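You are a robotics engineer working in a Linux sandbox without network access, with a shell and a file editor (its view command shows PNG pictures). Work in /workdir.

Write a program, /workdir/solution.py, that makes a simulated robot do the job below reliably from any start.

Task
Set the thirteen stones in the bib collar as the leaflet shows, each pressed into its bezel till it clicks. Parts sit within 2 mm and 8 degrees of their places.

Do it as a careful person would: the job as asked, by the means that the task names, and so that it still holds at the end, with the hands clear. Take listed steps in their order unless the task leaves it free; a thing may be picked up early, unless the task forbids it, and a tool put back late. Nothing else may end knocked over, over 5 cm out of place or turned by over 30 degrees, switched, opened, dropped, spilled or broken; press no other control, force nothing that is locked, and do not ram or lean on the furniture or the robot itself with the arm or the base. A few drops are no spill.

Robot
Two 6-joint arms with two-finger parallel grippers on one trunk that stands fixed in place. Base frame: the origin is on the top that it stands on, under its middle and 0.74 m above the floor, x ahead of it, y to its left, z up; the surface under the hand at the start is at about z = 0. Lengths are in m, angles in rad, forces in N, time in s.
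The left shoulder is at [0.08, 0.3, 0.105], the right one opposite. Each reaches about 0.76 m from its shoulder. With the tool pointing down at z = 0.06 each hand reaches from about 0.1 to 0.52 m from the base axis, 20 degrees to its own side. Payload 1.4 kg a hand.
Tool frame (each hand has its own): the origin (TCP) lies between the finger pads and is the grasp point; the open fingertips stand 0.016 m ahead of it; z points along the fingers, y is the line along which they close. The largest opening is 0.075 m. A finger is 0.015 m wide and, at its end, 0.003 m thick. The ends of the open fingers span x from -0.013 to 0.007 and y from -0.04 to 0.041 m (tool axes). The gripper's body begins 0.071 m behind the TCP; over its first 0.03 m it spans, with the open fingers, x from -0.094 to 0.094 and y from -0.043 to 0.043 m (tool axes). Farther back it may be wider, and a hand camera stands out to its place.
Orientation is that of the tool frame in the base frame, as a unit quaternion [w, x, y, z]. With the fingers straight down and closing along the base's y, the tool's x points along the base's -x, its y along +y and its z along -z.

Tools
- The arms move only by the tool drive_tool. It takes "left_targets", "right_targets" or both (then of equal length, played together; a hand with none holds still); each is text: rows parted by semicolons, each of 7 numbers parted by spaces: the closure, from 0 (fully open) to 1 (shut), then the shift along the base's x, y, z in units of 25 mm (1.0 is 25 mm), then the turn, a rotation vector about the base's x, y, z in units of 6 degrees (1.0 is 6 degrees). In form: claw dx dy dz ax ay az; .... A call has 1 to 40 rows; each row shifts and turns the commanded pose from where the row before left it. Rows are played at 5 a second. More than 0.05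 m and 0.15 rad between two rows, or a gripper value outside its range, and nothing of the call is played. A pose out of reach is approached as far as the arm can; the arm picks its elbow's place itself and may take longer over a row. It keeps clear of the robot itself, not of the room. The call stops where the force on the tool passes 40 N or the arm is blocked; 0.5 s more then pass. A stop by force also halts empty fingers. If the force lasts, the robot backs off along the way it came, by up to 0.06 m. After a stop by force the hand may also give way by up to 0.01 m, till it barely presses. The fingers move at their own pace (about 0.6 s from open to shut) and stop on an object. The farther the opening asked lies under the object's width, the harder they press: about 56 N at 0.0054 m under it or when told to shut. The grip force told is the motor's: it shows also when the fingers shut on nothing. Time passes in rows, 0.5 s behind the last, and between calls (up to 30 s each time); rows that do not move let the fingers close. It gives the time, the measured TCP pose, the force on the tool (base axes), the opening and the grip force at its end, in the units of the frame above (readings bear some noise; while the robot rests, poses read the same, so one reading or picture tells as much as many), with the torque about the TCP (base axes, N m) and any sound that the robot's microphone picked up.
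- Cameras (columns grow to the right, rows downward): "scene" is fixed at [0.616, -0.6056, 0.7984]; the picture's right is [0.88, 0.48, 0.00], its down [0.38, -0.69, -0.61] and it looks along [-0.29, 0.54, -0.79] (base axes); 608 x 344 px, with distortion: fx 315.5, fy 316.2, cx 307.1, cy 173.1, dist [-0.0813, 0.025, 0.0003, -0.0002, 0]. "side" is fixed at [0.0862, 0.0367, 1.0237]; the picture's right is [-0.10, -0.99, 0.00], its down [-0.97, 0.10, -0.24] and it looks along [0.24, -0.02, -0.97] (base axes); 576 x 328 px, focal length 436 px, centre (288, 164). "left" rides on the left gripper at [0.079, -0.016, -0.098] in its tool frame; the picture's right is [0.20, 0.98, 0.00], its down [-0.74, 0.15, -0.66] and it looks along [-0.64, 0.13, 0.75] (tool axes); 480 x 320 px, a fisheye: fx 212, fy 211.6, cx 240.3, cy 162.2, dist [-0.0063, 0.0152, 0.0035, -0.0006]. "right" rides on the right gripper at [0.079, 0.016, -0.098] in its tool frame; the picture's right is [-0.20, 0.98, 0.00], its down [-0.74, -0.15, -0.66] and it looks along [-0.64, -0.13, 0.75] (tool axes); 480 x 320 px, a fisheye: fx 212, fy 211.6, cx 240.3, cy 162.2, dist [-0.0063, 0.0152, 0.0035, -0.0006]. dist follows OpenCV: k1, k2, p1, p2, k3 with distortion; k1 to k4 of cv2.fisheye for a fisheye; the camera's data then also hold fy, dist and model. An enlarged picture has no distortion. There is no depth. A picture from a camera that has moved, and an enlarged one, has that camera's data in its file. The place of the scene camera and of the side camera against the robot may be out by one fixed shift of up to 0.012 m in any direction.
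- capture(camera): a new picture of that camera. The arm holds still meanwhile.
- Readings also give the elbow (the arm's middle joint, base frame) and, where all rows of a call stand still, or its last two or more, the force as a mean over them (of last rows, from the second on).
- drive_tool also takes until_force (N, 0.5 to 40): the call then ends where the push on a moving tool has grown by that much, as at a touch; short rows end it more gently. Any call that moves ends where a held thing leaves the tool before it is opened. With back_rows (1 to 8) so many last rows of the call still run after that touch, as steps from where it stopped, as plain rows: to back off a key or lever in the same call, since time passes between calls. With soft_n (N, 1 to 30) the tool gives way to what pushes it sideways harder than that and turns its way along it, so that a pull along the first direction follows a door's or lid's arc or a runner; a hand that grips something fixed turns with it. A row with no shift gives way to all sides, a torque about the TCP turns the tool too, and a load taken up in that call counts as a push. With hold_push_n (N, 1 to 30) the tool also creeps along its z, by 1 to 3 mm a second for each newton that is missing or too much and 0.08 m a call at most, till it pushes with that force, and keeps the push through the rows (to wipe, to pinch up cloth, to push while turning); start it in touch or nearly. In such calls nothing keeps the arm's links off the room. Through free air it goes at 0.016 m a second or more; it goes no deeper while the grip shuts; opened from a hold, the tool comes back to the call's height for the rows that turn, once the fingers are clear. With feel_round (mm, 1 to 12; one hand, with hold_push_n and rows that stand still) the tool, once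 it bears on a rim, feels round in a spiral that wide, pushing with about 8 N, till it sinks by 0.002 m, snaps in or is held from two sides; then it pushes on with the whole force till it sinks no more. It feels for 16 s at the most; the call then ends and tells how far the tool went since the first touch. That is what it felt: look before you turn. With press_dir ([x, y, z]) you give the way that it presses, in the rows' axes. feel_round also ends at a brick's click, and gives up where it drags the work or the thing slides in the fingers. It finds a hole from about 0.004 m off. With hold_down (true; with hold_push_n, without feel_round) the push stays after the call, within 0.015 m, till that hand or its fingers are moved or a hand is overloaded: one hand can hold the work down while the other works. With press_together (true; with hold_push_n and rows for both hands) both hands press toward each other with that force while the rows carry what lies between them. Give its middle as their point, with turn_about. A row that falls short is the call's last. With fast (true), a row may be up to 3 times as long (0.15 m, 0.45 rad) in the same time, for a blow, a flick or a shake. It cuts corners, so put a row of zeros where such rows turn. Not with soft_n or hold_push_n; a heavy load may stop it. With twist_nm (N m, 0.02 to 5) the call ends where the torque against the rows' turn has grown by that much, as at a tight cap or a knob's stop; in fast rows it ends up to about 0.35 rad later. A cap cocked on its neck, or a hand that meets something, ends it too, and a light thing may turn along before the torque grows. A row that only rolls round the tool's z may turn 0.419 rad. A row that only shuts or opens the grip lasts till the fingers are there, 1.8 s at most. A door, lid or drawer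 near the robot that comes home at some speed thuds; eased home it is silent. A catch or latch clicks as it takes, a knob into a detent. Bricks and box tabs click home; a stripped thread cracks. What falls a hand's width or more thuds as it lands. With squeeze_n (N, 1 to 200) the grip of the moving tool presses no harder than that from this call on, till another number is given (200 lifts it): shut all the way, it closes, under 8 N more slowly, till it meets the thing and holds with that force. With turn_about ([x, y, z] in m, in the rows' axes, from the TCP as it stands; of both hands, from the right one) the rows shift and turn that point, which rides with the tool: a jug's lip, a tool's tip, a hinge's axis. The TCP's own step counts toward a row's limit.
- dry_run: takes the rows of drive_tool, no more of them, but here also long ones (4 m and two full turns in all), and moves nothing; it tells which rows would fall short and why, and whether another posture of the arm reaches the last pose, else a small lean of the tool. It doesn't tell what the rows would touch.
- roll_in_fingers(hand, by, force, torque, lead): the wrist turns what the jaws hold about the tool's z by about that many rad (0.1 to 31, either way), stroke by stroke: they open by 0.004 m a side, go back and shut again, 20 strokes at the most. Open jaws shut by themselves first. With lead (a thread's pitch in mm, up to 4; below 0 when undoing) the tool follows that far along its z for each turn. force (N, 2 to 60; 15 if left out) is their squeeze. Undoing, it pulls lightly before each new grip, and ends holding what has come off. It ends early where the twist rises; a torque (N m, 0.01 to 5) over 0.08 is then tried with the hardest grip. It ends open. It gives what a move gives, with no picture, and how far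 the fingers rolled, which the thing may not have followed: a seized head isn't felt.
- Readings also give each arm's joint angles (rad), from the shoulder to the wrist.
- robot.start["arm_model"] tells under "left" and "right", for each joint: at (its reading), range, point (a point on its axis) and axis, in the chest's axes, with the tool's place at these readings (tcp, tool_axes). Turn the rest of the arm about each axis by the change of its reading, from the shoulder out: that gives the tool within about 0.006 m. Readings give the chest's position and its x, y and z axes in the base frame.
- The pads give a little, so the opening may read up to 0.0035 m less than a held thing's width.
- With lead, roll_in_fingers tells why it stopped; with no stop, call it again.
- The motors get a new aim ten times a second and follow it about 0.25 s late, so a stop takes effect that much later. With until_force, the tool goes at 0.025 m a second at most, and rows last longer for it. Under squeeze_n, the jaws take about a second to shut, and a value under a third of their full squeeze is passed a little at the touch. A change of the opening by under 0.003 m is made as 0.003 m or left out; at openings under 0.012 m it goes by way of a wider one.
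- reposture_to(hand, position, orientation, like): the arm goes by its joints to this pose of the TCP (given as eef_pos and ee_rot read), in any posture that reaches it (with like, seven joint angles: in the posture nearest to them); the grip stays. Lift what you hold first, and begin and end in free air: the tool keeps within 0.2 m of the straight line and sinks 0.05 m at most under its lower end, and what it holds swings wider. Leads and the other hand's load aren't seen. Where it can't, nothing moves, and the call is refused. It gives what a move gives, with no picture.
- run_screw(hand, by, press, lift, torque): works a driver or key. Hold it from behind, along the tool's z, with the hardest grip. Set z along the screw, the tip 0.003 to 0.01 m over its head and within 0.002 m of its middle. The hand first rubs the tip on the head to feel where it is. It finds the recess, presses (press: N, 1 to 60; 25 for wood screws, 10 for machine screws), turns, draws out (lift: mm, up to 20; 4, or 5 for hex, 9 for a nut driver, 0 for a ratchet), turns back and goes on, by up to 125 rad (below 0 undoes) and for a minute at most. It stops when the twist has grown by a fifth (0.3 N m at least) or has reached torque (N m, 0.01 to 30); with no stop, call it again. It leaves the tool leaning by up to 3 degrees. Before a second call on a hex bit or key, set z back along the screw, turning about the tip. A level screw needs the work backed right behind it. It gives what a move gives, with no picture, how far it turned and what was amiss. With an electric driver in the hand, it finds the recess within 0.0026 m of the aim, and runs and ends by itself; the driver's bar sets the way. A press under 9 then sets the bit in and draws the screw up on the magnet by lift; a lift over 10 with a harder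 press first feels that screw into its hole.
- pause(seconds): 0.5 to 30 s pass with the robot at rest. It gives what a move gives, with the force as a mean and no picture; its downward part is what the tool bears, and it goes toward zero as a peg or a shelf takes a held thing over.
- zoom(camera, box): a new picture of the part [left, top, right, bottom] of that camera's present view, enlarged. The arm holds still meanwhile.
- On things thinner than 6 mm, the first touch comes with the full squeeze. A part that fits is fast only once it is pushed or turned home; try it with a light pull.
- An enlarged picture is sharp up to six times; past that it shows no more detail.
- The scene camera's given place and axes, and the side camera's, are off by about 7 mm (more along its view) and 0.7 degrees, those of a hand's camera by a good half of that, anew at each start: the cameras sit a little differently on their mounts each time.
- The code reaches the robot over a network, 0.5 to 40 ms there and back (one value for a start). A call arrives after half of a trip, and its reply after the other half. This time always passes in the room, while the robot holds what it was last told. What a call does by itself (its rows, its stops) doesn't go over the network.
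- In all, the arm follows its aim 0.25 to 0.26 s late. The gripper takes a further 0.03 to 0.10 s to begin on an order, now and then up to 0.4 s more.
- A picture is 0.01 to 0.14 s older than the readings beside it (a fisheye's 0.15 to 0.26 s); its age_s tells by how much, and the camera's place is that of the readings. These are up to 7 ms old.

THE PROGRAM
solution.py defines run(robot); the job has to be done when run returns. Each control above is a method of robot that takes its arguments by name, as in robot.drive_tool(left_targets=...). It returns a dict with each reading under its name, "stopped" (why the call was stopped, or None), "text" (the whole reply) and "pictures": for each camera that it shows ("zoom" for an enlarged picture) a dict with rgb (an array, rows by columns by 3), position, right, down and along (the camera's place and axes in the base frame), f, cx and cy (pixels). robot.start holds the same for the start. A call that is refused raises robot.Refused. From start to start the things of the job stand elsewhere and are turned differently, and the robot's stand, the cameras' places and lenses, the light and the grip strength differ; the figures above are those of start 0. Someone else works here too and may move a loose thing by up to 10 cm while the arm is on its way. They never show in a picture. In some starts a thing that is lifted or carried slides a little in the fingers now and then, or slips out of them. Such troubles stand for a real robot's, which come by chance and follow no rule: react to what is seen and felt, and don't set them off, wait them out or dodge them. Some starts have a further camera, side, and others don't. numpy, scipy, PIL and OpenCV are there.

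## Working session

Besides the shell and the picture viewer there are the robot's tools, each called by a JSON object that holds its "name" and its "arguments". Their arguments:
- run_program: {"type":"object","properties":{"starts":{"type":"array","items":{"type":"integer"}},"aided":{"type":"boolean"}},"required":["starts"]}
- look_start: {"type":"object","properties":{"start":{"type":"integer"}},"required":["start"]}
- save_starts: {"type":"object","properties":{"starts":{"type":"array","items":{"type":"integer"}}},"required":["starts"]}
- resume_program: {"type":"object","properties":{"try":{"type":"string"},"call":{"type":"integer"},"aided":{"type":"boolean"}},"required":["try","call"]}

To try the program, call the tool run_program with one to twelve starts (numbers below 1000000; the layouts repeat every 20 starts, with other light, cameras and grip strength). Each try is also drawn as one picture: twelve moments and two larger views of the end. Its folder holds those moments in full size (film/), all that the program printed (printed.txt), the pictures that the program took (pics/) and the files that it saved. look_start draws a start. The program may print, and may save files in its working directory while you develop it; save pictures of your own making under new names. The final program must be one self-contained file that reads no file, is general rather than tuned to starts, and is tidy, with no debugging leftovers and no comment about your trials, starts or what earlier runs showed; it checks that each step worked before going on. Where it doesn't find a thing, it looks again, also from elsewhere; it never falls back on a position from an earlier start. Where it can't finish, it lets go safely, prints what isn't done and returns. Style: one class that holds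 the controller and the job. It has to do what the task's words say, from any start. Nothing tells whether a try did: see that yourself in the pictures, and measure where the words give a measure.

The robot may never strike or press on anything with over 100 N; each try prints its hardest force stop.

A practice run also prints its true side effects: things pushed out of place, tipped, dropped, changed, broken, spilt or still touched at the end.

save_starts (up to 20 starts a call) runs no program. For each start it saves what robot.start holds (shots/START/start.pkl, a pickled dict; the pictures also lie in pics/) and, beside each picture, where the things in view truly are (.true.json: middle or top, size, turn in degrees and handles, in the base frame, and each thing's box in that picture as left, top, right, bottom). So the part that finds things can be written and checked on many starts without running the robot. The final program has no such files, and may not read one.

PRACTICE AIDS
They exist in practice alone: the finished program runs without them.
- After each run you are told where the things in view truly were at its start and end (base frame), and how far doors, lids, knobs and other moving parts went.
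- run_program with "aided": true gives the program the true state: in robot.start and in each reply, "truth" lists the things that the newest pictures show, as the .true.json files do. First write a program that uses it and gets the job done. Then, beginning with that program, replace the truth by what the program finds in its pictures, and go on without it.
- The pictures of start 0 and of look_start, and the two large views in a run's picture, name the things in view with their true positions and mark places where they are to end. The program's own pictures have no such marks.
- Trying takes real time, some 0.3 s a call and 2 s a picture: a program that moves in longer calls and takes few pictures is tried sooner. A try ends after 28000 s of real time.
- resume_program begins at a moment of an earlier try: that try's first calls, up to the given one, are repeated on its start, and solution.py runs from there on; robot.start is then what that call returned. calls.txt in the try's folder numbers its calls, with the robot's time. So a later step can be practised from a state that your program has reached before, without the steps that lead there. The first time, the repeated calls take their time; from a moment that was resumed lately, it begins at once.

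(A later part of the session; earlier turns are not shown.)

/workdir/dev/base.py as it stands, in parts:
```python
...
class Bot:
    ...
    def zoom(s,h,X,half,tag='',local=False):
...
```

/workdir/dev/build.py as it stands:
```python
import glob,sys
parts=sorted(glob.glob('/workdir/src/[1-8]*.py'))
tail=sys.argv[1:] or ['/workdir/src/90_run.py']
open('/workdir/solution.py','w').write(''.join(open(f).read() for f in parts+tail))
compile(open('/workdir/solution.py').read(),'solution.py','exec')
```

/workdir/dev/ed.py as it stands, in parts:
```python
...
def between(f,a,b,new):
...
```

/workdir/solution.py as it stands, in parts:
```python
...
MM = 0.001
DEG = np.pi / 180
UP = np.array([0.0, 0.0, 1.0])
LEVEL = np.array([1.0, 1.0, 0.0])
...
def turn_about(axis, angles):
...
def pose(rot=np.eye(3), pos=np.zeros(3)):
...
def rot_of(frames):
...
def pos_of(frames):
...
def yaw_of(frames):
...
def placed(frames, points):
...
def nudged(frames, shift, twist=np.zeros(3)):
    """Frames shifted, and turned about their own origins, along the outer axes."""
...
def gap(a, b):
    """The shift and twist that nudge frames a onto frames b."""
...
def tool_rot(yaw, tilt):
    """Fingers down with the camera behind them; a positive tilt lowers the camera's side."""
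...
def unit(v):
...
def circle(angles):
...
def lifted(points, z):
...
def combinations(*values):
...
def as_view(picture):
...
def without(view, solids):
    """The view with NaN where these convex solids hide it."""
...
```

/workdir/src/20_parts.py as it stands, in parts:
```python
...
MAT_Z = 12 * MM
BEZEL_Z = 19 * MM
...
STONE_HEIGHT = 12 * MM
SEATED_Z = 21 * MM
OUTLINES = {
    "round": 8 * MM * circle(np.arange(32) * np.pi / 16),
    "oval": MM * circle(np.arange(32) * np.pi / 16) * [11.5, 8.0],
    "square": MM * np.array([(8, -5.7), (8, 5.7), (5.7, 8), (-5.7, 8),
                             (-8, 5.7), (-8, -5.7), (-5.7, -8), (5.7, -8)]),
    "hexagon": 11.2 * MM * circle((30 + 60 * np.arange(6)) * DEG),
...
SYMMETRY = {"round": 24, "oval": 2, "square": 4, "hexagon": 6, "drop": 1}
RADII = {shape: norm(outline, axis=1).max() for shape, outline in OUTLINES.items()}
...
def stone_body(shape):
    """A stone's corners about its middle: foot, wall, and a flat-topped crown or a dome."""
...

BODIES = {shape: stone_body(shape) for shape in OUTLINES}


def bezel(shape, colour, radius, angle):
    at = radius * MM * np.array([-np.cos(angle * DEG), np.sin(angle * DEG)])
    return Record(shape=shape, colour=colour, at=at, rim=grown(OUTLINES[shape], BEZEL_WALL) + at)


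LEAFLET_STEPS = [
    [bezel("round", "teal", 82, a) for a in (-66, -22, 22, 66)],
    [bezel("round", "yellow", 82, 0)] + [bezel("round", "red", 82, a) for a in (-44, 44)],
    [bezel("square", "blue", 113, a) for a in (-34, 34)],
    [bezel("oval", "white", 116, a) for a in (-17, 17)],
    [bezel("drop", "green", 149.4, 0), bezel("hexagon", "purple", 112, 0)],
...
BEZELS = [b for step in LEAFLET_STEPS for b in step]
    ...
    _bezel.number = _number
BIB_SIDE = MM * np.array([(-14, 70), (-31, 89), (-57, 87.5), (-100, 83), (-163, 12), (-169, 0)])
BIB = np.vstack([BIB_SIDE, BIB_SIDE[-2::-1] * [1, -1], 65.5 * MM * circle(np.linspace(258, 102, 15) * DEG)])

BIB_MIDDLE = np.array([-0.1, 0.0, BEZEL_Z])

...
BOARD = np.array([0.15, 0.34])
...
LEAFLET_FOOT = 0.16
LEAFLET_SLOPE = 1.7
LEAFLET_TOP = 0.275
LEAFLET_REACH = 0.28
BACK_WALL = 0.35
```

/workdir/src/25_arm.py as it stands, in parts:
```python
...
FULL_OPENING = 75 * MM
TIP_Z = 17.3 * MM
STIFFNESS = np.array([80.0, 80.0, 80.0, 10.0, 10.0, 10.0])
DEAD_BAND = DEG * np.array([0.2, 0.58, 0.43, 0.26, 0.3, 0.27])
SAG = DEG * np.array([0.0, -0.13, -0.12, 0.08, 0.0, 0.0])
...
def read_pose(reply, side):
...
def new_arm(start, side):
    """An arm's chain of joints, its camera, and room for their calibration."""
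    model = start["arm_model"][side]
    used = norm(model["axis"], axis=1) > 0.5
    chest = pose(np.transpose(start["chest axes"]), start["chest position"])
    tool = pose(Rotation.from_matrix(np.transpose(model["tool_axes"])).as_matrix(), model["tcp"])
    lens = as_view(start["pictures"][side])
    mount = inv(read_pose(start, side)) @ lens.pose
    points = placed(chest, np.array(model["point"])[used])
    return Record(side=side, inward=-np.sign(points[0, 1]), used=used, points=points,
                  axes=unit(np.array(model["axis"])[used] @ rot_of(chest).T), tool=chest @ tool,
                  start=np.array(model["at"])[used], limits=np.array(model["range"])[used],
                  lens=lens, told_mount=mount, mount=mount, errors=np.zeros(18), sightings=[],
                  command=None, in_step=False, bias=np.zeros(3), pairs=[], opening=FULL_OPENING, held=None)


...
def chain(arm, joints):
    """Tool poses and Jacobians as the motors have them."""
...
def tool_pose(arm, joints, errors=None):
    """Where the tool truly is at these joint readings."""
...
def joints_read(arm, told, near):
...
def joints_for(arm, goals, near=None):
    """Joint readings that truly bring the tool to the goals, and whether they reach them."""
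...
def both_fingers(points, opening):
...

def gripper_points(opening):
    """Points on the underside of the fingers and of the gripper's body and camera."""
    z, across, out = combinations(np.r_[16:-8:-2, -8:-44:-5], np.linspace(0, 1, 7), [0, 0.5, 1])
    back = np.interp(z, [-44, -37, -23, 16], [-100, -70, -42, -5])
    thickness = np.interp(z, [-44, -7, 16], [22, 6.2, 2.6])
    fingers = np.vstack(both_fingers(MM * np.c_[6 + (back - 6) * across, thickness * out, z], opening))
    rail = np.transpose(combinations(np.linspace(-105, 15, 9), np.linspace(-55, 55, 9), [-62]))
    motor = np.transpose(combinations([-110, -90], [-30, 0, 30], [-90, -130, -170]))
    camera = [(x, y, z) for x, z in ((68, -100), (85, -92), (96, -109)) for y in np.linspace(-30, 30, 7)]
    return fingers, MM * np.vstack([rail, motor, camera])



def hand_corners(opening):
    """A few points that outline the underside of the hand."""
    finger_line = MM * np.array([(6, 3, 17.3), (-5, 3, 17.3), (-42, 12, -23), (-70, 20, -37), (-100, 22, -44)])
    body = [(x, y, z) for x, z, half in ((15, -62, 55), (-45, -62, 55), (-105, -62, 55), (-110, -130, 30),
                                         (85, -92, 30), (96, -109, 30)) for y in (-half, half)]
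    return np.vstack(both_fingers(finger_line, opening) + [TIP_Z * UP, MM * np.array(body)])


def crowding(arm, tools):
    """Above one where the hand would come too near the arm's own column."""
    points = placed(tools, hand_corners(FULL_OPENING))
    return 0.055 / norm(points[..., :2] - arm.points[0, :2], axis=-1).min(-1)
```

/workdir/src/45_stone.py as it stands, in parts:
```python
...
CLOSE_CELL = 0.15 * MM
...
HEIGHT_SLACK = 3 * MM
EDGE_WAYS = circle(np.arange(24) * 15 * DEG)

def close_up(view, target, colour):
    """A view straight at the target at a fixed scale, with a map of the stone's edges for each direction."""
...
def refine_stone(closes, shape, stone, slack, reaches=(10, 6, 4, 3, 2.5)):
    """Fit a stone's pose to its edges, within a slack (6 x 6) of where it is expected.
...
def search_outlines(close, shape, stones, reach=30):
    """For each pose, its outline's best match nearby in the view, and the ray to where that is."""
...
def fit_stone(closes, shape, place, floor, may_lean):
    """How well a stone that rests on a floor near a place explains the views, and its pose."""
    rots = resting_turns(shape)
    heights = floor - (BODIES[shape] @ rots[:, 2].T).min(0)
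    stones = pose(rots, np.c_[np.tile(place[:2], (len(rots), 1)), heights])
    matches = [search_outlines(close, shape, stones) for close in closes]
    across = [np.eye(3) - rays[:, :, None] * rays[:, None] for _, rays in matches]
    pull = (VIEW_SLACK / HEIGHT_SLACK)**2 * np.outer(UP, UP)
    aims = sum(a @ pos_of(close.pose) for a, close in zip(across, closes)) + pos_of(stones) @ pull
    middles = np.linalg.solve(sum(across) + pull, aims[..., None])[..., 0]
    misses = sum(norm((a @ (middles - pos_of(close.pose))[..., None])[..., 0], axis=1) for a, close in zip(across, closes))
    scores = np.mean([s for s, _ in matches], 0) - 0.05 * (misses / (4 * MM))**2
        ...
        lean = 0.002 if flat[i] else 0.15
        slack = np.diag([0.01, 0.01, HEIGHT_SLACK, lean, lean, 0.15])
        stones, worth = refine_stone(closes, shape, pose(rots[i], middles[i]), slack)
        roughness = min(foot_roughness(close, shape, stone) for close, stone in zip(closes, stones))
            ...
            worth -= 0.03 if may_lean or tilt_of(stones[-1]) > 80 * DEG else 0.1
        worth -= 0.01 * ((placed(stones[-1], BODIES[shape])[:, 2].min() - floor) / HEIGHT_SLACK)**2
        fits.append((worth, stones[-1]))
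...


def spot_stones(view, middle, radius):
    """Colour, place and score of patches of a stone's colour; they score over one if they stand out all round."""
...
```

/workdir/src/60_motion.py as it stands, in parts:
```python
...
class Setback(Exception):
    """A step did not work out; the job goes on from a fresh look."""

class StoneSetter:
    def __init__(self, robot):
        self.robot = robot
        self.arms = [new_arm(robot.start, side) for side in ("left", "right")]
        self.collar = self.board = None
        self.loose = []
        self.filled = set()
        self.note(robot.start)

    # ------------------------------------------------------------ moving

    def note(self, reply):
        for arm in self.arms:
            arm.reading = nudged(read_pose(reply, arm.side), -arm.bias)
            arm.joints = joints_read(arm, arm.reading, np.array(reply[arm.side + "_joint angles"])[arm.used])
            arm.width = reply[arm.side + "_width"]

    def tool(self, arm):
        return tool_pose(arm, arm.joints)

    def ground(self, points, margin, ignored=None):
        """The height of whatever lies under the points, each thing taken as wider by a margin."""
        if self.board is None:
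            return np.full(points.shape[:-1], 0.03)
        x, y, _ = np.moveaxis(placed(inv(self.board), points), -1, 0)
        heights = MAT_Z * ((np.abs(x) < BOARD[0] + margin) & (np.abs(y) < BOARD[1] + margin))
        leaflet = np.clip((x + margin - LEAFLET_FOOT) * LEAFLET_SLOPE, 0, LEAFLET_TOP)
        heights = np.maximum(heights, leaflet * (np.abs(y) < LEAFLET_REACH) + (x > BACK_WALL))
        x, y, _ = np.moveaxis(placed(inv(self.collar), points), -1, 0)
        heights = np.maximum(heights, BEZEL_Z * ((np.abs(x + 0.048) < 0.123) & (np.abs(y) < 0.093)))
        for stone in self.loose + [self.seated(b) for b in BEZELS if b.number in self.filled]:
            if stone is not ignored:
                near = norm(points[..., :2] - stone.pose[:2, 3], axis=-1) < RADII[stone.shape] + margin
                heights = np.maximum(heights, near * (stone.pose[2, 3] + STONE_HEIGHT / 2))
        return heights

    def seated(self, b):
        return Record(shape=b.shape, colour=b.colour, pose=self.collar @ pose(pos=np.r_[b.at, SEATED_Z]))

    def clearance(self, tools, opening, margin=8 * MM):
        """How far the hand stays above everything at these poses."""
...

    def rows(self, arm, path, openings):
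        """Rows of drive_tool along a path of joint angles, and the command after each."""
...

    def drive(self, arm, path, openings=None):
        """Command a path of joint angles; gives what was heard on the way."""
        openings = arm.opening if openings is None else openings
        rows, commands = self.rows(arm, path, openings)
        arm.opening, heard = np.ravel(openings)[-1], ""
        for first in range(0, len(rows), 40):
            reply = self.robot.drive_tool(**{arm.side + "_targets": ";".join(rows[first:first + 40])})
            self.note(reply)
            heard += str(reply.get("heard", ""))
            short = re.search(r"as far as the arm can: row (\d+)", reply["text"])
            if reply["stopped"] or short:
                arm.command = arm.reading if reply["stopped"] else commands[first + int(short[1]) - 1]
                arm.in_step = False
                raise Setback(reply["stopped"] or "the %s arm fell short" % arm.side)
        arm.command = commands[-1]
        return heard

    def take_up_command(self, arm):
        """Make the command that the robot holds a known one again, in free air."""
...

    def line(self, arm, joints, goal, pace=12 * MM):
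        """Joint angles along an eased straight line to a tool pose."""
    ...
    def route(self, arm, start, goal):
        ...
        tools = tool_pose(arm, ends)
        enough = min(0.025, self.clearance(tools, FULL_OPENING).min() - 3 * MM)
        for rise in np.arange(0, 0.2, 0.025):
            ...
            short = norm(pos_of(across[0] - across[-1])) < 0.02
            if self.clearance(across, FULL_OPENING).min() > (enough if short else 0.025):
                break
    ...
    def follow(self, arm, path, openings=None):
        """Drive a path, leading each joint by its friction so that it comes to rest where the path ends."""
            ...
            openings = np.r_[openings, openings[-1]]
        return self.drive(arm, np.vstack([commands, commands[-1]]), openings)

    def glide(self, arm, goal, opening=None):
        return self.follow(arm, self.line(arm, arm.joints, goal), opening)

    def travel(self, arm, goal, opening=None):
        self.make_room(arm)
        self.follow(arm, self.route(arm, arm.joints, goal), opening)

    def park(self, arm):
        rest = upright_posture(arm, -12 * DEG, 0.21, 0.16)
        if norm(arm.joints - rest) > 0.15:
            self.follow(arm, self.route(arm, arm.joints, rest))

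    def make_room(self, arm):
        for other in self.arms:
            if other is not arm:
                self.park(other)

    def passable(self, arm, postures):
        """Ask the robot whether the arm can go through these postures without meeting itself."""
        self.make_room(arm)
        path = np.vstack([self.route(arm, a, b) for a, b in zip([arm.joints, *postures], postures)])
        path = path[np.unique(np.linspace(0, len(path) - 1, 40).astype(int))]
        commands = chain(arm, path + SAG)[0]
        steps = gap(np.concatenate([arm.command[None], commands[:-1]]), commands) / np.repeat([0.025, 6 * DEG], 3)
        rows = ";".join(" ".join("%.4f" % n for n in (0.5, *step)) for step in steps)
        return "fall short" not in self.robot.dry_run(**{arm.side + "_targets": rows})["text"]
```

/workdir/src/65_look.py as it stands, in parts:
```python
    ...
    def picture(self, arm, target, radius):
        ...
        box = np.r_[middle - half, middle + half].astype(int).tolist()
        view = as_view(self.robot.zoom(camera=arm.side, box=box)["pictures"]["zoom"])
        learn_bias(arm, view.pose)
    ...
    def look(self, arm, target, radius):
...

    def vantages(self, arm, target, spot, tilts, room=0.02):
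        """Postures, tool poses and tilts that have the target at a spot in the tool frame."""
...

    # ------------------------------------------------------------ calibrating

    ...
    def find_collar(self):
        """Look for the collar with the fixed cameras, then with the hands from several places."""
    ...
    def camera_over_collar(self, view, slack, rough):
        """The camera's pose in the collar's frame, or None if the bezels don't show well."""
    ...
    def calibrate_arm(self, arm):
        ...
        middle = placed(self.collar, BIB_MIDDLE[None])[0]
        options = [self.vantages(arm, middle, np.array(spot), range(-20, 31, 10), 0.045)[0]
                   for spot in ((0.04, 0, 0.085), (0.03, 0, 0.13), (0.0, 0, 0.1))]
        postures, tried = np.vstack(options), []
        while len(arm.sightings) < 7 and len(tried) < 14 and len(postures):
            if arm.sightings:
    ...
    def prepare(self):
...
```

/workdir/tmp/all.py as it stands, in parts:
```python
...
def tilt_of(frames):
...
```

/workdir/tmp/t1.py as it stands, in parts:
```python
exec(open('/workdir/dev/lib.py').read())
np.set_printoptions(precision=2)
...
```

```bash
cd /workdir
python3 - <<'E'
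import sys; sys.path.insert(0,'dev'); from ed import *
between('src/25_arm.py','def gripper_points','def hand_corners','''def hand_underside(width, play):
    """Points under the hand, its fingers taking up the room from a width to some play on either side."""
    levels = [TIP_Z / MM, 15, 12, 9, 6, 2, -2, -8, -15, -23, -30, -37, -39.5, -42, -44]
    z, across, out = combinations(levels, [0, 0.5, 1], [0, 0.5, 1])
    back = np.interp(z, [-44, -37, -23, 16], [-100, -70, -42, -5])
    thickness = np.interp(z, [-44, -7, 16], [22, 6.2, 2.6]) + play / MM
    fingers = MM * np.c_[6 + (back - 6) * across, thickness * out, np.where(z < -20, z + 3, z)]
    rail = np.transpose(combinations([-105, -45, 15], np.linspace(-55, 55, 7), [-59]))
    camera = [(x, y, z) for x, z in ((87, -90), (98, -107)) for y in np.linspace(-35, 35, 8)]
    return np.vstack(both_fingers(fingers, width) + [MM * rail, MM * np.array(camera)])


''')
between('src/25_arm.py','def crowding',None,'''def cramped(arm, tools, joints):
    """Where the hand would come too near the arm's own column, its upper arm or the robot's mast."""
    points = placed(tools, hand_corners(FULL_OPENING))[..., :2]
    nearest = np.minimum(norm(points - arm.points[0, :2], axis=-1), norm(points, axis=-1)).min(-1)
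    return (nearest < 0.055) | (joints[..., 1] < -55 * DEG)


def strain(arm, places):
    """How awkward places are for an arm with its fingers straight down."""
    distances = norm(places[..., :2] - arm.points[0, :2], axis=-1)
    return np.interp(distances, [0.1, 0.2, 0.3, 0.42, 0.46, 0.5, 1.0], [2, 0.2, 0, 0.1, 0.6, 2, 7])

''')
sub('src/25_arm.py','command=None, in_step=False, bias=np.zeros(3), pairs=[], opening=FULL_OPENING, held=None)','bias=np.zeros(3), pairs=[], command=None, aim=None, in_step=False,\n                  opening=FULL_OPENING, held=None, shunned=[])')
between('src/60_motion.py','class StoneSetter','    def rows','''class StoneSetter:
    def __init__(self, robot):
        self.robot = robot
        self.arms = [new_arm(robot.start, side) for side in ("left", "right")]
        self.collar = self.board = self.last_seen = None
        self.loose = []
        self.filled = set()
        self.snaps = 0
        self.note(robot.start)

    def listen(self, reply):
        self.snaps += "snap" in str(reply.get("heard"))
        return reply

    def note(self, reply):
        self.listen(reply)
        for arm in self.arms:
            arm.reading = nudged(read_pose(reply, arm.side), -arm.bias)
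            arm.joints = joints_read(arm, arm.reading, np.array(reply[arm.side + "_joint angles"])[arm.used])
            arm.width = reply[arm.side + "_width"]

    def tool(self, arm):
        return tool_pose(arm, arm.joints)

    # ------------------------------------------------------------ what is in the way

    def floor(self, points, margin=0.0):
        """The height of table, board, collar or leaflet under the points, each taken as wider by a margin."""
        if self.board is None:
            return np.full(points.shape[:-1], 0.03)
        x, y = np.moveaxis((points - pos_of(self.board)) @ self.board[:3, :2], -1, 0)
        board = MAT_Z * ((np.abs(x) < BOARD[0] + margin) & (np.abs(y) < BOARD[1] + margin))
        leaflet = np.clip((x + margin - LEAFLET_FOOT) * LEAFLET_SLOPE, 0, LEAFLET_TOP)
        behind = leaflet * (np.abs(y) < LEAFLET_REACH) + (x > BACK_WALL)
        x, y = np.moveaxis((points - pos_of(self.collar)) @ self.collar[:3, :2], -1, 0)
        bib = (x < margin - 0.008) & (np.abs(y) < 0.093 + margin) & (0.665 * np.abs(y) - 0.747 * x < 0.135 + margin)
        ring = np.hypot(x, y) - NECK_RADIUS
        collar = BEZEL_Z * ((bib | (ring < 4 * MM + margin)) & (ring > -4 * MM - margin))
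        return np.maximum(np.maximum(board, collar), behind)

    def ground(self, points, margin, ignored=None):
        """The same with the stones."""
        heights = self.floor(points, margin)
        stones = [(s, 4 * MM) for s in self.loose if s is not ignored and s.score > SURE]
        for stone, doubt in stones + [(self.seated(b), 0) for b in BEZELS if b.number in self.filled]:
            x, y, z = pos_of(stone.pose)
            near = (points[..., 0] - x)**2 + (points[..., 1] - y)**2 < (RADII[stone.shape] + doubt + margin)**2
            heights = np.maximum(heights, near * (z + rest_height(stone.shape, stone.pose)))
        return heights

    def seated(self, b):
        return Record(shape=b.shape, pose=self.collar @ pose(pos=np.r_[b.at, SEATED_Z]))

    def clearance(self, tools, points, margin, ignored=None):
        """How far these points of the hand stay above everything at the tool poses."""
        points = placed(tools, points)
        return (points[..., 2] - self.ground(points, margin, ignored)).min(-1)

    def headroom(self, tools):
        return self.clearance(tools, hand_corners(FULL_OPENING), 8 * MM)

    def hidden(self, arm, tools, stone):
        """Where something stands between the hand's camera and the lower part of a stone."""
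        low = pos_of(stone.pose) - 2 * MM * UP
        rays = unit(pos_of(tools @ arm.mount) - low)
        points = low + rays[:, None] * np.arange(0.01, 0.1, 0.004)[:, None]
        return (points[..., 2] < self.ground(points, 0, stone)).any(-1)

    # ------------------------------------------------------------ moving

''')
between('src/60_motion.py','    def drive','    def take_up_command','''    def drive(self, arm, path, openings=None):
        """Command a path of joint angles."""
        openings = arm.opening if openings is None else openings
        rows, commands = self.rows(arm, path, openings)
        arm.opening, arm.aim = np.ravel(openings)[-1], path[-1]
        for first in range(0, len(rows), 40):
            reply = self.robot.drive_tool(**{arm.side + "_targets": ";".join(rows[first:first + 40])})
            self.note(reply)
            short = re.search(r"as far as the arm can: row (\\d+)", reply["text"])
            if reply["stopped"] or short:
                arm.command = arm.reading if reply["stopped"] else commands[first + int(short[1]) - 1]
                arm.in_step = False
                raise Setback(reply["stopped"] or "the %s arm fell short" % arm.side)
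        arm.command = commands[-1]
        if arm.held and arm.width < EMPTY_WIDTH:
            raise Setback("the %s stone slipped out" % arm.held.stone.colour)

''')
sub('src/60_motion.py','self.clearance(tools, FULL_OPENING).min()','self.headroom(tools).min()')
sub('src/60_motion.py','self.clearance(across, FULL_OPENING).min()','self.headroom(across).min()')
sub('src/60_motion.py','        return self.drive(arm, np.vstack([commands','        self.drive(arm, np.vstack([commands')
between('src/60_motion.py','    def glide','    def travel','''    def glide(self, arm, goal, opening=None):
        self.follow(arm, self.line(arm, arm.joints, goal), opening)

    def settle(self, arm, goal, tolerance=0.6 * MM):
        """Glide to a pose, then take out what the joints' friction has left."""
        if norm(pos_of(goal - self.tool(arm))) > 3 * MM:
            self.glide(arm, goal)
        for _ in range(3):
            miss = gap(self.tool(arm), goal)
            if norm(miss[:3]) < tolerance and norm(miss[3:]) < 1.0 * DEG:
                return
            step = joints_for(arm, goal, arm.joints)[0] - arm.joints
            ways, lag = np.sign(step) * (np.abs(step) > 0.02 * DEG), arm.aim - arm.joints - SAG
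            lead = np.where(ways, ways * np.clip(ways * lag, 0.8 * DEAD_BAND, 2 * DEAD_BAND), lag)
            self.drive(arm, arm.aim + np.outer([0.5, 1, 1], step + lead - lag))

    def touch_down(self, arm, expected):
        """Lower the hand till it sinks no more; gives how far above the expected pose that is."""
        heights, path = [], arm.joints[None]
        for depth in np.arange(1, 17, 3) * MM:
            path = self.line(arm, path[-1], nudged(expected, -depth * UP))
            self.drive(arm, path[[*range(len(path)), -1]] + SAG + DEAD_BAND * np.sign(path[-1] - path[0]))
            heights.append(self.tool(arm)[2, 3] - expected[2, 3])
            if heights[-1] + depth > 4.5 * MM or (len(heights) > 1 and heights[-2] - heights[-1] < 1.2 * MM):
                return heights[-1] + 0.1 * (heights[-1] + depth)
        raise Setback("the %s hand found nothing under it" % arm.side)

    def press(self, arm, goal):
        """Go down to a pose and press there, harder and harder, till it snaps; says whether it did."""
        snaps, path = self.snaps, self.line(arm, arm.joints, goal, 2.5 * MM)
        ways = np.sign(path[-1] - path[0]) * (np.abs(path[-1] - path[0]) > 0.03 * DEG)
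        path = path + SAG + np.where(ways, DEAD_BAND * ways, (arm.aim - arm.joints - SAG).clip(-DEAD_BAND, DEAD_BAND))
        per_newton = -chain(arm, path[-1])[1][2] / STIFFNESS
        lead_in, rest = path, path[-1]
        for low, high in ((0, 16), (16, 22), (22, 28)):
            ramp = rest + np.outer(np.linspace(low, high, 2 + (high - low) // 3)[1:], per_newton)
            ramp = np.clip(np.vstack([ramp, ramp[-1]]), arm.limits[:, 0] + DEG, arm.limits[:, 1] - DEG)
            try:
                self.drive(arm, np.vstack([lead_in, ramp]))
            except Setback:
                break
            if self.snaps > snaps:
                break
            lead_in = ramp[:0]
        return self.snaps > snaps

    def withdraw(self, arm, opening=None, height=HOVER):
        """Stop pressing, open the fingers if an opening is given, and rise."""
        if opening is not None:
            arm.held = None
            self.drive(arm, np.tile(arm.joints + SAG, (6, 1)), [arm.opening] * 3 + [opening] * 3)
        self.glide(arm, nudged(self.tool(arm), height * UP))

''')
sub('src/60_motion.py','''        return "fall short" not in self.robot.dry_run(**{arm.side + "_targets": rows})["text"]
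''','''        return "fall short" not in self.robot.dry_run(**{arm.side + "_targets": rows})["text"]

    def cheapest(self, arm, sequences, costs):
        """The number of the cheapest sequence of postures that the robot accepts, or None."""
        costs = np.array(costs, float)
        for _ in range(min(6, np.isfinite(costs).sum())):
            best = costs.argmin()
            if self.passable(arm, sequences[best]):
                return best
            costs += 10 * np.exp(-(norm(sequences[:, -1] - sequences[best, -1], axis=1) / 0.6)**2)
        return None

    def go_to_best(self, arm, postures, costs, opening):
        best = self.cheapest(arm, postures[:, None], costs)
        if best is not None:
            self.travel(arm, postures[best], opening)
        return best is not None
''')
between('src/65_look.py','    def vantages','    # ------------------------------------------------------------ calibrating','''    def vantages(self, arm, target, spots, tilts, room):
        """Postures and tool poses that have the target at one of these spots in the tool frame."""
        outward = target - arm.points[0]
        yaw, tilt = combinations(np.arctan2(outward[1], outward[0]) + DEG * np.arange(-180, 180, 15), DEG * np.array(tilts))
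        rots = tool_rot(yaw, tilt)
        tools = np.vstack([pose(rots, target - rots @ spot) for spot in np.array(spots)])
        joints, reached = joints_for(arm, tools)
        usable = reached & (self.headroom(tools) > room) & ~cramped(arm, tools, joints)
        return joints[usable], tools[usable]

''')
sub('src/65_look.py','''        options = [self.vantages(arm, middle, np.array(spot), range(-20, 31, 10), 0.045)[0]
                   for spot in ((0.04, 0, 0.085), (0.03, 0, 0.13), (0.0, 0, 0.1))]
        postures, tried = np.vstack(options), []
''','''        spots = (0.04, 0, 0.085), (0.03, 0, 0.13), (0.0, 0, 0.1)
        postures, tried = self.vantages(arm, middle, spots, range(-20, 31, 10), 0.045)[0], []
''')
sub('src/65_look.py','view = as_view(self.robot.zoom(camera=arm.side, box=box)["pictures"]["zoom"])','view = as_view(self.listen(self.robot.zoom(camera=arm.side, box=box))["pictures"]["zoom"])')
sub('src/20_parts.py','BIB_MIDDLE =','NECK_RADIUS = 68 * MM\nBIB_MIDDLE =')
sub('src/20_parts.py','''BODIES = {shape: stone_body(shape) for shape in OUTLINES}
''','''BODIES = {shape: stone_body(shape) for shape in OUTLINES}


def rest_height(shape, frames):
    """How high a stone's middle stands above its lowest point."""
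    return -(frames[..., 2, :3] @ BODIES[shape].T).min(-1)
''')
sub('src/20_parts.py','BIB_SIDE = MM','SHAPES = {b.colour: b.shape for b in BEZELS}\nBIB_SIDE = MM')
sub('src/45_stone.py','heights = floor - (BODIES[shape] @ rots[:, 2].T).min(0)','heights = floor + rest_height(shape, rots)')
sub('src/45_stone.py','worth -= 0.01 * ((placed(stones[-1], BODIES[shape])[:, 2].min() - floor) / HEIGHT_SLACK)**2','worth -= 0.01 * ((stones[-1, 2, 3] - rest_height(shape, stones[-1]) - floor) / HEIGHT_SLACK)**2')
sub('src/45_stone.py','def spot_stones','''def track_stone(close, shape, stone, slack, reach):
    """Find a stone again near a pose, within a slack (6 x 6) and a reach in the picture; gives pose and support."""
    ray = search_outlines(close, shape, stone[None], int(reach / (3 * CLOSE_CELL)))[1][0]
    lens, weights = pos_of(close.pose), inv(slack[:3, :3])
    depth = (weights @ ray) @ (weights @ (pos_of(stone) - lens)) / norm(weights @ ray)**2
    stones, support = refine_stone([close], shape, pose(rot_of(stone), lens + depth * ray), slack, (6, 4, 3, 2.5))
    return stones[0], support


def spot_stones''')
sub('src/45_stone.py','EDGE_WAYS =','SURE = 1.25\nEDGE_WAYS =')
E
cat > src/50_grasp.py <<'E'


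# ---------------------------------------------------------------- holding a stone

HOVER = 24 * MM
PLAY = 5 * MM
EMPTY_WIDTH = 6 * MM
SEATING_GRIP = 4.8 * MM
SEATING_TILTS = DEG * np.array([-6, 0, 6, 12])
TILTS = DEG * np.array([-28, -24, -18, -10, 0, 10, 20, 30, 38, 44, 50])

# Directions in which the fingers may close on a stone, in degrees, and how poor a hold each gives.
CLOSINGS = {
    "round": [(angle, 0) for angle in range(0, 180, 15)],
    "oval": [(90, 0), (0, 0.5)],
    "square": [(0, 0), (90, 0), (45, 0.6), (135, 0.6)],
    "hexagon": [(angle, 0.6 * (angle % 60 > 0)) for angle in range(0, 180, 30)],
    "drop": [(90, 0), (75, 0.1), (105, 0.1), (62, 0.3), (118, 0.3), (0, 0.8)],
}


def pinches(shape, stone):
    """The level pinches of a stone: tool yaw, flaw, width, and the middle and top of what the pads touch."""
    if abs(stone[2, 2]) > 0.97:
        angles, flaws = np.transpose(CLOSINGS[shape])
        ways = lifted(circle(angles * DEG), 0) @ rot_of(stone).T
    else:
        skews = DEG * np.array([0, -15, 15, -35, 35])
        ways, flaws = turn_about("z", skews) @ np.cross(UP, stone[:3, 2]), 0.5 + 2 * np.abs(skews)
    corners = placed(stone, BODIES[shape])
    for way, flaw in zip(unit(np.vstack([ways, -ways]) * LEVEL), np.tile(flaws, 2)):
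        along = corners @ way
        sides = corners[along > along.max() - 0.3 * MM], corners[along < along.min() + 0.3 * MM]
        middle = np.mean([side.mean(0) for side in sides], axis=0)
        top = np.r_[middle[:2], np.mean([side[:, 2].max() for side in sides])]
        yield Record(yaw=np.arctan2(-way[0], way[1]), flaw=flaw, width=np.ptp(along), middle=middle, top=top)


def bite(tools, pinch):
    """How far inside the pads' edges the stone is gripped."""
    x, _, z = np.moveaxis(placed(inv(tools), np.linspace(pinch.middle, pinch.top, 5)), -1, 0)
    sideways = np.minimum(6 * MM - x, x + 5 * MM + 0.9 * (TIP_Z - z))
    return np.minimum(TIP_Z - z, 1.3 * sideways).max(-1)


def work_left(tilts):
    """What remains to be done about a stone that is let go at these tilts."""
    return np.interp(tilts / DEG, [0, 30, 45, 58, 76, 90, 103, 112, 180], [0, 0.6, 2.5, 7, 4.6, 4, 4.5, 9, 10])


def release_tilts(hold):
    """The tool's tilts at which to set a held stone down, best first, and what each leaves to do."""
    left = work_left(tilt_of(tool_rot(0.0, TILTS) @ rot_of(hold))) + 0.3 * np.abs(TILTS)
    order = left.argsort()[:3]
    return TILTS[order], left[order]
E
cat > src/70_find.py <<'E'

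    # ------------------------------------------------------------ finding the stones

    def add_stone(self, colour, place, score):
        """Enter a sighting, as a new stone or as one that is known already."""
        known = [s for s in self.loose if s.colour == colour and norm((pos_of(s.pose) - place)[:2]) < 0.02]
        stone = known[0] if known else Record(shape=SHAPES[colour], colour=colour, score=0.0, doubt=0.0)
        if score > stone.score:
            stone.pose, stone.score = pose(pos=place), score
        if not known:
            self.loose.append(stone)
        return stone

    def scan(self, arm, middle, radius):
        """Take stock of the loose stones round a place."""
        view = self.look(arm, middle, radius + 0.02)
        for colour, place, score in spot_stones(view, middle, radius):
            floor, ray = self.floor(place), place - pos_of(view.pose)
            place = place + ray * (floor + STONE_HEIGHT / 2 - place[2]) / ray[2]
            under = [b for b in BEZELS if norm((pos_of(self.seated(b).pose) - place)[:2]) < 0.011]
            like_metal = colour in ("white", "yellow") and self.floor(place, 0.012) == BEZEL_Z
            if floor > BEZEL_Z or any(b.number in self.filled for b in under) or (score < 0.95 and not like_metal):
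                continue
            if like_metal and (under or colour == "white"):
                score = 0.5 * score if under else min(score, SURE)
            if arm.held is None or colour != arm.held.stone.colour:
                self.add_stone(colour, place, score)

    def tiles(self, near):
        """Places to look at: round a place, over the board, beside it, and all again with a shift."""
        x, y = combinations([-0.37, -0.22, -0.07, 0.08, 0.2], np.arange(-3, 4) * 0.16)
        outer = (np.abs(x + 0.07) > 0.2) | (np.abs(y) > 0.4)
        for shift in itertools.cycle([0.0, 0.06, -0.05]):
            places = np.vstack([near, placed(self.board, lifted(np.c_[x, y], MAT_Z))]) + shift * LEVEL
            order = np.argsort(norm(places - near, axis=1) + np.r_[0, outer])
            yield from places[order][self.floor(places[order]) <= BEZEL_Z]

    def search(self, tiles, count, enough):
        for place in itertools.islice(tiles, count):
            for arm in sorted(self.arms, key=lambda arm: strain(arm, place)):
                postures, tools = self.vantages(arm, place, [(0, 0, 0.19), (-0.06, 0, 0.17)], range(-20, 41, 10), 0.03)
                slants = tilt_of(pose(turn_about("x", np.pi)) @ tools @ arm.mount)
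                costs = np.abs(slants - 0.5) + 0.3 * np.abs(postures[:, 5]) - 5 * tools[:, 2, 3].clip(0, 0.17)
                if self.go_to_best(arm, postures, costs, FULL_OPENING):
                    self.scan(arm, place, 0.1)
                    break
            if enough():
                return

    def sure_stones(self, colour):
        return [s for s in self.loose if s.colour == colour and s.score - s.doubt > SURE]

    def survey(self):
        def all_found():
            return all(len(self.sure_stones(b.colour)) >= sum(c.colour == b.colour for c in BEZELS) for b in BEZELS)
        self.last_seen = placed(self.board, np.array([[-0.07, 0.32, MAT_Z]]))[0]
        self.search(itertools.islice(self.tiles(self.last_seen), 1, None), 15, all_found)

    def view_stone(self, arm, stone, slant, rays):
        """Go to see a stone at about a slant from the vertical, and not along the earlier rays."""
        place = pos_of(stone.pose)
        postures, tools = self.vantages(arm, place, [(0, 0, 0.05), (-0.045, 0, 0.06)], range(-21, 50, 7), 0.01)
        ways = unit(pos_of(tools @ arm.mount) - place)
        costs = (np.abs(np.arccos(ways[:, 2]) - slant) + self.hidden(arm, tools, stone) + 0.1 * np.abs(postures[:, 5])
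                 + 3 * norm(pos_of(tools) - place, axis=1) + 0.1 * bool(rays) * norm(postures - arm.joints, axis=1))
        for ray in rays:
            costs += 2 * (0.6 - np.arccos(np.clip(ways @ ray, -1, 1))).clip(0)
        return self.go_to_best(arm, postures, costs, FULL_OPENING)

    def close_look(self, arm, stone):
        return close_up(self.look(arm, pos_of(stone.pose), 0.028), pos_of(stone.pose), stone.colour)

    def inspect(self, stone, b):
        """Measure how a stone lies; gives the arm that saw it."""
        place = self.last_seen = pos_of(stone.pose)
        arms = sorted(self.arms, key=lambda arm: strain(arm, place) + 0.5 * strain(arm, pos_of(self.seated(b).pose)))
        arm = next((arm for arm in arms if self.view_stone(arm, stone, 25 * DEG, [])), None)
        stone.doubt += 0.4
        if arm is None:
            raise Setback("no hand can get a view of the %s stone" % stone.colour)
        stone.score = 0.0
        self.scan(arm, place, 0.06)
        if not stone.score:
            self.loose = [s for s in self.loose if s is not stone]
            raise Setback("the %s stone is not where it was" % stone.colour)
        place, closes = pos_of(stone.pose), [self.close_look(arm, stone)]
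        floors = {float(self.floor(place, margin)) for margin in (-9 * MM, 9 * MM)}
        may_lean = self.floor(place, 0.02) != self.floor(place, -0.02) or BEZEL_Z in floors
        for slant in (60 * DEG, 45 * DEG):
            if self.view_stone(arm, stone, slant, [-close.pose[:3, 2] for close in closes]):
                closes.append(self.close_look(arm, stone))
            fits = [(*fit_stone(closes, stone.shape, place, floor, may_lean), floor) for floor in floors]
            worth, found, stone.floor = max(fits, key=lambda fit: fit[0])
            if worth > 0.68 and tilt_of(found) < 3 * DEG:
                break
        if worth < 0.55:
            raise Setback("what looked like a %s stone has not its shape" % stone.colour)
        stone.pose = pose(rot_of(found), np.r_[found[:2, 3], stone.floor + rest_height(stone.shape, found)])
        stone.score, stone.doubt = 2.0, 0.0
        return arm
E
cat > src/75_plan.py <<'E'

    # ------------------------------------------------------------ planning

    def reach(self, arm, tools):
        """Postures above and at the tool poses, and how awkward they are; infinite if out of reach."""
        joints, reached = joints_for(arm, np.stack([nudged(tools, HOVER * UP), tools], 1))
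        spare = np.minimum(joints - arm.limits[:, 0], arm.limits[:, 1] - joints).min((1, 2))
        costs = 0.06 * joints[:, 1, 5]**2 + 0.5 * (1 - spare / (14 * DEG)).clip(0)
        for posture in arm.shunned:
            costs += 2.5 * np.exp(-(norm(joints[:, 1] - posture, axis=1) / 0.3)**2)
        return joints, np.where(reached.all(1) & ~cramped(arm, tools, joints[:, 1]), costs, np.inf)

    def grasps(self, stone, seating):
        """Ways to take a stone: high on its wall to set it, or deep to move and turn it."""
        tilts, asides = combinations(SEATING_TILTS if seating else TILTS, [-2.5 * MM, 0, 2.5 * MM])
        found = []
        for pinch in pinches(stone.shape, stone.pose):
            rots = tool_rot(pinch.yaw, tilts)
            spots = lifted(np.c_[0.5 * MM + asides, 0 * asides], TIP_Z - 3 * MM)
            tools = pose(rots, pinch.middle - (rots @ spots[..., None])[..., 0])
            hand = hand_underside(pinch.width, PLAY + MM)
            room, most = (self.clearance(tools, hand, margin, stone) for margin in (2.5 * MM, -4 * MM))
            level = (most - room < 0.5 * MM) & (stone.floor < BEZEL_Z)
            rises = (1.2 * MM - room).clip(0)
            if seating:
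                rises = stone.floor + SEATING_GRIP - placed(tools, hand)[..., 2].min(-1)
            tools = nudged(tools, np.outer(rises, UP))
            bites = bite(tools, pinch) / MM
            costs = (pinch.flaw + 0.6 * (3.2 - bites).clip(0) + 30 * np.abs(asides) + 0.3 * ~level
                     + np.abs(tilts) * (4.0 if seating else 0.5) + (tilts > 35 * DEG) * 0.5)
            usable = (bites > 2.2) & level & (room + rises > MM) & (pinch.flaw < 0.4) if seating else bites > 1.3
            found += [Record(tool=tools[i], width=pinch.width, room=room[i] + rises[i], level=level[i],
                             seating=seating, cost=costs[i]) for i in np.nonzero(usable)[0]]
        tools = np.array([grasp.tool for grasp in found]).reshape(-1, 4, 4)
        for arm in self.arms if found else []:
            postures, costs = self.reach(arm, tools)
            costs += 0.7 * self.hidden(arm, tools, stone)
            for i in np.nonzero(np.isfinite(costs))[0]:
                yield Record(**{**vars(found[i]), "cost": found[i].cost + costs[i]}, arm=arm, stone=stone,
                             postures=postures[i], hold=inv(tools[i]) @ stone.pose)

    def seatings(self, grasp, b):
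        """Postures, costs and spins for bringing a held stone into its bezel."""
        spins = pose(turn_about("z", np.arange(SYMMETRY[b.shape]) * 2 * np.pi / SYMMETRY[b.shape]))
        tools = self.seated(b).pose @ spins @ inv(grasp.hold)
        postures, costs = self.reach(grasp.arm, tools)
        room = self.clearance(tools, hand_underside(grasp.width, 3 * MM), 1 * MM, grasp.stone)
        return postures, np.where(room > -1.5 * MM, costs, np.inf), spins

    def free_spots(self, stone):
        """Places on the bare mat, clear of other stones, the nearest to the collar first."""
        spots = placed(self.board, lifted(np.transpose(combinations(np.arange(-0.115, 0.12, 0.045),
                                                                    np.arange(-0.28, 0.29, 0.035))), MAT_Z))
        spots = spots[(self.ground(spots, 0.026, stone) == MAT_Z) & (self.floor(spots, -0.028) == MAT_Z)]
        return spots[np.argsort(norm(spots - self.collar[:3] @ [-0.15, 0, 0, 1], axis=1))[:24]]

    def releases(self, grasp, b):
        """Postures, costs and tool poses for setting a held stone down nearer to being set."""
        arm, shape, seat = grasp.arm, b.shape, self.seated(b).pose
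        spots, (tilts, left) = self.free_spots(grasp.stone), release_tilts(grasp.hold)
        spot, yaw, choice = combinations(np.arange(len(spots)), np.arange(12) * 30 * DEG, np.arange(len(tilts)))
        spots, rots = spots[spot], tool_rot(yaw, tilts[choice]) @ rot_of(grasp.hold)
        heights = rest_height(shape, rots)
        tools = pose(rots, spots + np.outer(heights, UP)) @ inv(grasp.hold)
        period = 2 * np.pi / SYMMETRY[shape]
        askew = np.abs((yaw_of(rots) - yaw_of(seat) + period / 2) % period - period / 2)
        onward = np.min([strain(other, spots) + strain(other, pos_of(seat)) for other in self.arms], axis=0)
        lying = tilt_of(rots) > 50 * DEG
        postures, costs = self.reach(arm, tools)
        costs += 1.3 + left[choice] + 500 * (heights - 6 * MM) + np.where(lying, 3 * strain(arm, spots), onward + askew / 2)
        best = np.argsort(costs)[:60]
        postures, costs, tools = postures[best], costs[best], tools[best]
        drops = -self.clearance(tools, hand_underside(grasp.width, PLAY), 4 * MM, grasp.stone).clip(None, 0)
        return postures, np.where(drops < 4.5 * MM, costs + 300 * drops, np.inf), nudged(tools, np.outer(drops, UP))

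    def best_grasp(self, stone, b, arm):
        """The grasp with which the least work remains, by the given arm if the other does no better."""
        options = list(self.grasps(stone, True)) if tilt_of(stone.pose) < 3 * DEG else []
        best = (np.inf, None)
        for seating in (True, False):
            for grasp in options:
                grasp.cost += 0.25 * (grasp.arm is not arm)
                grasp.least = grasp.cost + (0 if seating else 1.3 + release_tilts(grasp.hold)[1][0])
            for grasp in sorted(options, key=lambda grasp: grasp.least)[:200 if seating else 25]:
                if grasp.least < best[0] - 0.1:
                    costs = (self.seatings if seating else self.releases)(grasp, b)[1]
                    best = min(best, (grasp.cost + costs.min(initial=np.inf), grasp), key=lambda option: option[0])
            options = list(self.grasps(stone, False)) if seating and best[0] > 1.5 else []
        if best[1] is None:
            stone.doubt += 0.4
            raise Setback("no hand can take the %s stone" % stone.colour)
        return best[1]
E
cat > src/80_job.py <<'E'

    # ------------------------------------------------------------ handling a stone

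    def track(self, arm, stone, height_slack, reach):
        """Bring a lying stone's pose up to date from where the hand is now."""
        lean = 0.002 if abs(stone.pose[2, 2]) > 0.999 else 0.03
        slack = np.diag([4 * MM, 4 * MM, height_slack, lean, lean, 0.06])
        found, support = track_stone(self.close_look(arm, stone), stone.shape, stone.pose, slack, reach)
        if support < 0.45:
            raise Setback("the %s stone is not where it was" % stone.colour)
        stone.pose = found

    def pick(self, grasp):
        arm, stone, opening = grasp.arm, grasp.stone, grasp.width + 2 * PLAY
        height = stone.pose[2, 3]
        self.travel(arm, grasp.postures[0], opening)
        self.track(arm, stone, 1.5 * MM, 12 * MM)
        self.settle(arm, nudged(stone.pose @ inv(grasp.hold), 0.6 * HOVER * UP), 1.5 * MM)
        arm.shunned.append(grasp.postures[1])
        if grasp.level:
            stone.pose[2, 3] = height
            raised = self.touch_down(arm, nudged(stone.pose @ inv(grasp.hold), -grasp.room * UP))
            if raised > 6 * MM:
                raise Setback("the %s fingers came down on something" % arm.side)
            stone.pose[2, 3] += raised
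        self.glide(arm, stone.pose @ inv(grasp.hold))
        self.track(arm, stone, 0.15 * MM if grasp.level else 1.5 * MM, 6 * MM)
        self.settle(arm, stone.pose @ inv(grasp.hold))
        offset = pos_of(inv(self.tool(arm)) @ stone.pose - grasp.hold)
        self.drive(arm, np.tile(arm.aim, (5, 1)), np.linspace(opening, 0, 6)[1:])
        if not -4.5 * MM < arm.width - grasp.width < 2 * MM:
            raise Setback("the %s fingers did not get the %s stone" % (arm.side, stone.colour))
        arm.shunned.pop()
        grasp.hold, arm.held = nudged(grasp.hold, offset * [1, 0, 1]), grasp
        self.loose = [s for s in self.loose if s is not stone]
        self.withdraw(arm)

    def fetch(self, b, tiles):
        """Find a stone for a bezel and take it; gives the arm that holds it."""
        if not self.sure_stones(b.colour):
            self.search(tiles, 5, lambda: self.sure_stones(b.colour))
        stones = self.sure_stones(b.colour) or [s for s in self.loose if s.colour == b.colour and s.score - s.doubt > 0.3]
        if not stones:
            raise Setback("no %s stone is in sight" % b.colour)
        stone = max(stones, key=lambda s: min(s.score, 1.55) - s.doubt + 0.05 * pos_of(inv(self.collar) @ s.pose)[1])
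        arm = self.inspect(stone, b)
        for _ in range(8):
            grasp = self.best_grasp(stone, b, arm)
            if self.passable(grasp.arm, grasp.postures):
                self.pick(grasp)
                return grasp.arm
            grasp.arm.shunned.append(grasp.postures[1])
        raise Setback("the robot is in its own way at the %s stone" % b.colour)

    def check_hold(self, arm):
        """See how the stone sits in the fingers now."""
        grasp, tool = arm.held, self.tool(arm)
        stone = grasp.stone
        stone.pose = tool @ grasp.hold
        spin = 0.1 if stone.shape in ("oval", "drop") else 0.005
        slack = np.kron(np.eye(2), rot_of(tool)) @ np.diag([2 * MM, 0.4 * MM, 0.5 * MM, 0.005, 0.01, spin])
        found, support = track_stone(self.close_look(arm, stone), stone.shape, stone.pose, slack, 3 * MM)
        if support > 0.4:
            grasp.hold = inv(self.tool(arm)) @ found

    def sight_collar(self, arm):
        """Where the collar lies as this arm has it now."""
        target = 0.5 * (placed(self.collar, BIB_MIDDLE[None])[0] + pos_of(self.tool(arm)) * LEVEL + BEZEL_Z * UP)
        view = self.look(arm, target, 0.075)
        if arm.held:
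            view = without(view, [placed(self.tool(arm) @ arm.held.hold, 1.15 * BODIES[arm.held.stone.shape])])
        for rough, slack in ((False, (4 * MM, 0.02)), (True, (0.03, 0.07))):
            camera = self.camera_over_collar(view, np.repeat(slack, 3), rough)
            if camera is not None:
                seen = view.pose @ inv(camera)
                flat = turn_about("z", yaw_of(seen))
                self.collar = pose(flat, (placed(seen, BIB_MIDDLE[None])[0] - flat @ BIB_MIDDLE) * LEVEL)
                return seen
        self.collar_lost = True
        raise Setback("the bezels do not show as expected")

    def seat(self, arm, b, spin):
        """Bring the held stone over its bezel by sight and press it in."""
        grasp, in_collar = arm.held, pose(pos=np.r_[b.at, SEATED_Z]) @ spin
        for attempt in range(2):
            self.check_hold(arm)
            goal = self.sight_collar(arm) @ in_collar @ inv(grasp.hold)
            if attempt and norm(pos_of(goal - self.tool(arm))) < 4 * MM:
                return self.leave_set(arm, b, nudged(goal, (SEATED_Z - (goal @ grasp.hold)[2, 3]) * UP))
            if norm(pos_of(goal - self.tool(arm))[:2]) > 6 * MM:
                self.glide(arm, nudged(goal, HOVER * UP))
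            self.glide(arm, nudged(goal, 7 * MM * UP))
            goal = self.sight_collar(arm) @ in_collar @ inv(grasp.hold)
            self.settle(arm, nudged(goal, 6 * MM * UP), 0.5 * MM)
            if self.press(arm, goal):
                return self.leave_set(arm, b)
            if not attempt:
                self.withdraw(arm, height=12 * MM)
        self.withdraw(arm, grasp.width + 5 * MM)
        stone = self.add_stone(b.colour, pos_of(goal @ grasp.hold), 2.0)
        self.press_on_top(arm, b, stone)

    def leave_set(self, arm, b, lowered=None):
        if lowered is not None:
            self.glide(arm, lowered)
        self.filled.add(b.number)
        self.withdraw(arm, arm.held.width + 5 * MM)

    def press_on_top(self, arm, b, stone):
        """Press a stone that lies in its bezel home with the shut fingertips."""
        self.glide(arm, self.tool(arm), 0.0)
        top = placed(self.sight_collar(arm), np.r_[b.at, SEATED_Z + STONE_HEIGHT / 2][None])[0]
        rot = rot_of(self.tool(arm))
        goal = pose(rot, top - rot @ [0.5 * MM, 0, TIP_Z])
        self.settle(arm, nudged(goal, 7 * MM * UP))
        if self.press(arm, goal):
            self.filled.add(b.number)
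            self.loose = [s for s in self.loose if s is not stone]
        self.withdraw(arm)

    def put_down(self, arm, goal):
        grasp = arm.held
        self.scan(arm, pos_of(goal @ grasp.hold), 0.04)
        if self.ground(pos_of(goal @ grasp.hold), 0.012) > MAT_Z:
            raise Setback("another stone lies on the chosen spot")
        self.touch_down(arm, goal)
        place = pos_of(self.tool(arm) @ grasp.hold)
        self.add_stone(grasp.stone.colour, place, 2.0)
        self.withdraw(arm, grasp.width + 2 * PLAY)

    def deliver(self, arm, b):
        """Set the held stone if this grip allows it, or else put it down in a better way."""
        for seating in ((True, False) if arm.held.seating else (False,)):
            postures, costs, ends = (self.seatings if seating else self.releases)(arm.held, b)
            best = self.cheapest(arm, postures, costs)
            if best is not None:
                self.travel(arm, postures[best, 0])
                return self.seat(arm, b, ends[best]) if seating else self.put_down(arm, ends[best])
        self.put_down(arm, nudged(self.tool(arm), -HOVER * UP))

    # ------------------------------------------------------------ the job

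    def recover(self):
        """After a setback: account for a stone that fell, and get the hands up and under control."""
        for arm in self.arms:
            if arm.held and arm.width < EMPTY_WIDTH:
                self.last_seen = pos_of(self.tool(arm) @ arm.held.hold) * LEVEL + (MAT_Z + STONE_HEIGHT / 2) * UP
                self.add_stone(arm.held.stone.colour, self.last_seen, 1.6)
                arm.held = None
            if not arm.in_step or self.headroom(self.tool(arm)) < 3 * MM:
                self.withdraw(arm, None if arm.held else min(arm.width + 6 * MM, FULL_OPENING))
            if not arm.in_step:
                self.take_up_command(arm)
        if self.collar_lost:
            self.collar_lost = False
            self.find_collar()

    def fill(self, b):
        tiles, around = None, None
        for arm in self.arms:
            arm.shunned = []
        for _ in range(30):
            if around is not self.last_seen and not (tiles and self.searched_for_nothing(b)):
                tiles, around = self.tiles(self.last_seen), self.last_seen
            try:
                self.recover()
                self.deliver(next((arm for arm in self.arms if arm.held), None) or self.fetch(b, tiles), b)
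            except (Setback, self.robot.Refused) as setback:
                print("trying again:", setback)
            if b.number in self.filled:
                return

    def searched_for_nothing(self, b):
        return False

    def run(self):
        try:
            self.prepare()
            self.survey()
            for step in LEAFLET_STEPS:
                for b in sorted(step, key=lambda b: -b.at[1]):
                    self.fill(b)
                if any(b.number not in self.filled for b in step):
                    break
        except (Setback, self.robot.Refused) as setback:
            print("giving up:", setback)
        self.recover()
        for arm in self.arms:
            self.park(arm)
        missing = ["%s %s" % (b.colour, b.shape) for b in BEZELS if b.number not in self.filled]
        print("not set: " + ", ".join(missing) if missing else "all thirteen stones clicked home")
E
cat > src/90_run.py <<'E'


def run(robot):
    StoneSetter(robot).run()
E
python3 - <<'E'
import sys; sys.path.insert(0,'/workdir/dev'); from ed import *
sub('src/60_motion.py','        self.snaps = 0\n','        self.snaps = 0\n        self.collar_lost = False\n')
E
python3 dev/build.py; wc -l solution.py; python3 -m pyflakes solution.py 2>&1 | head
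```

```text
1625 solution.py
python3.13: No module named pyflakes
```

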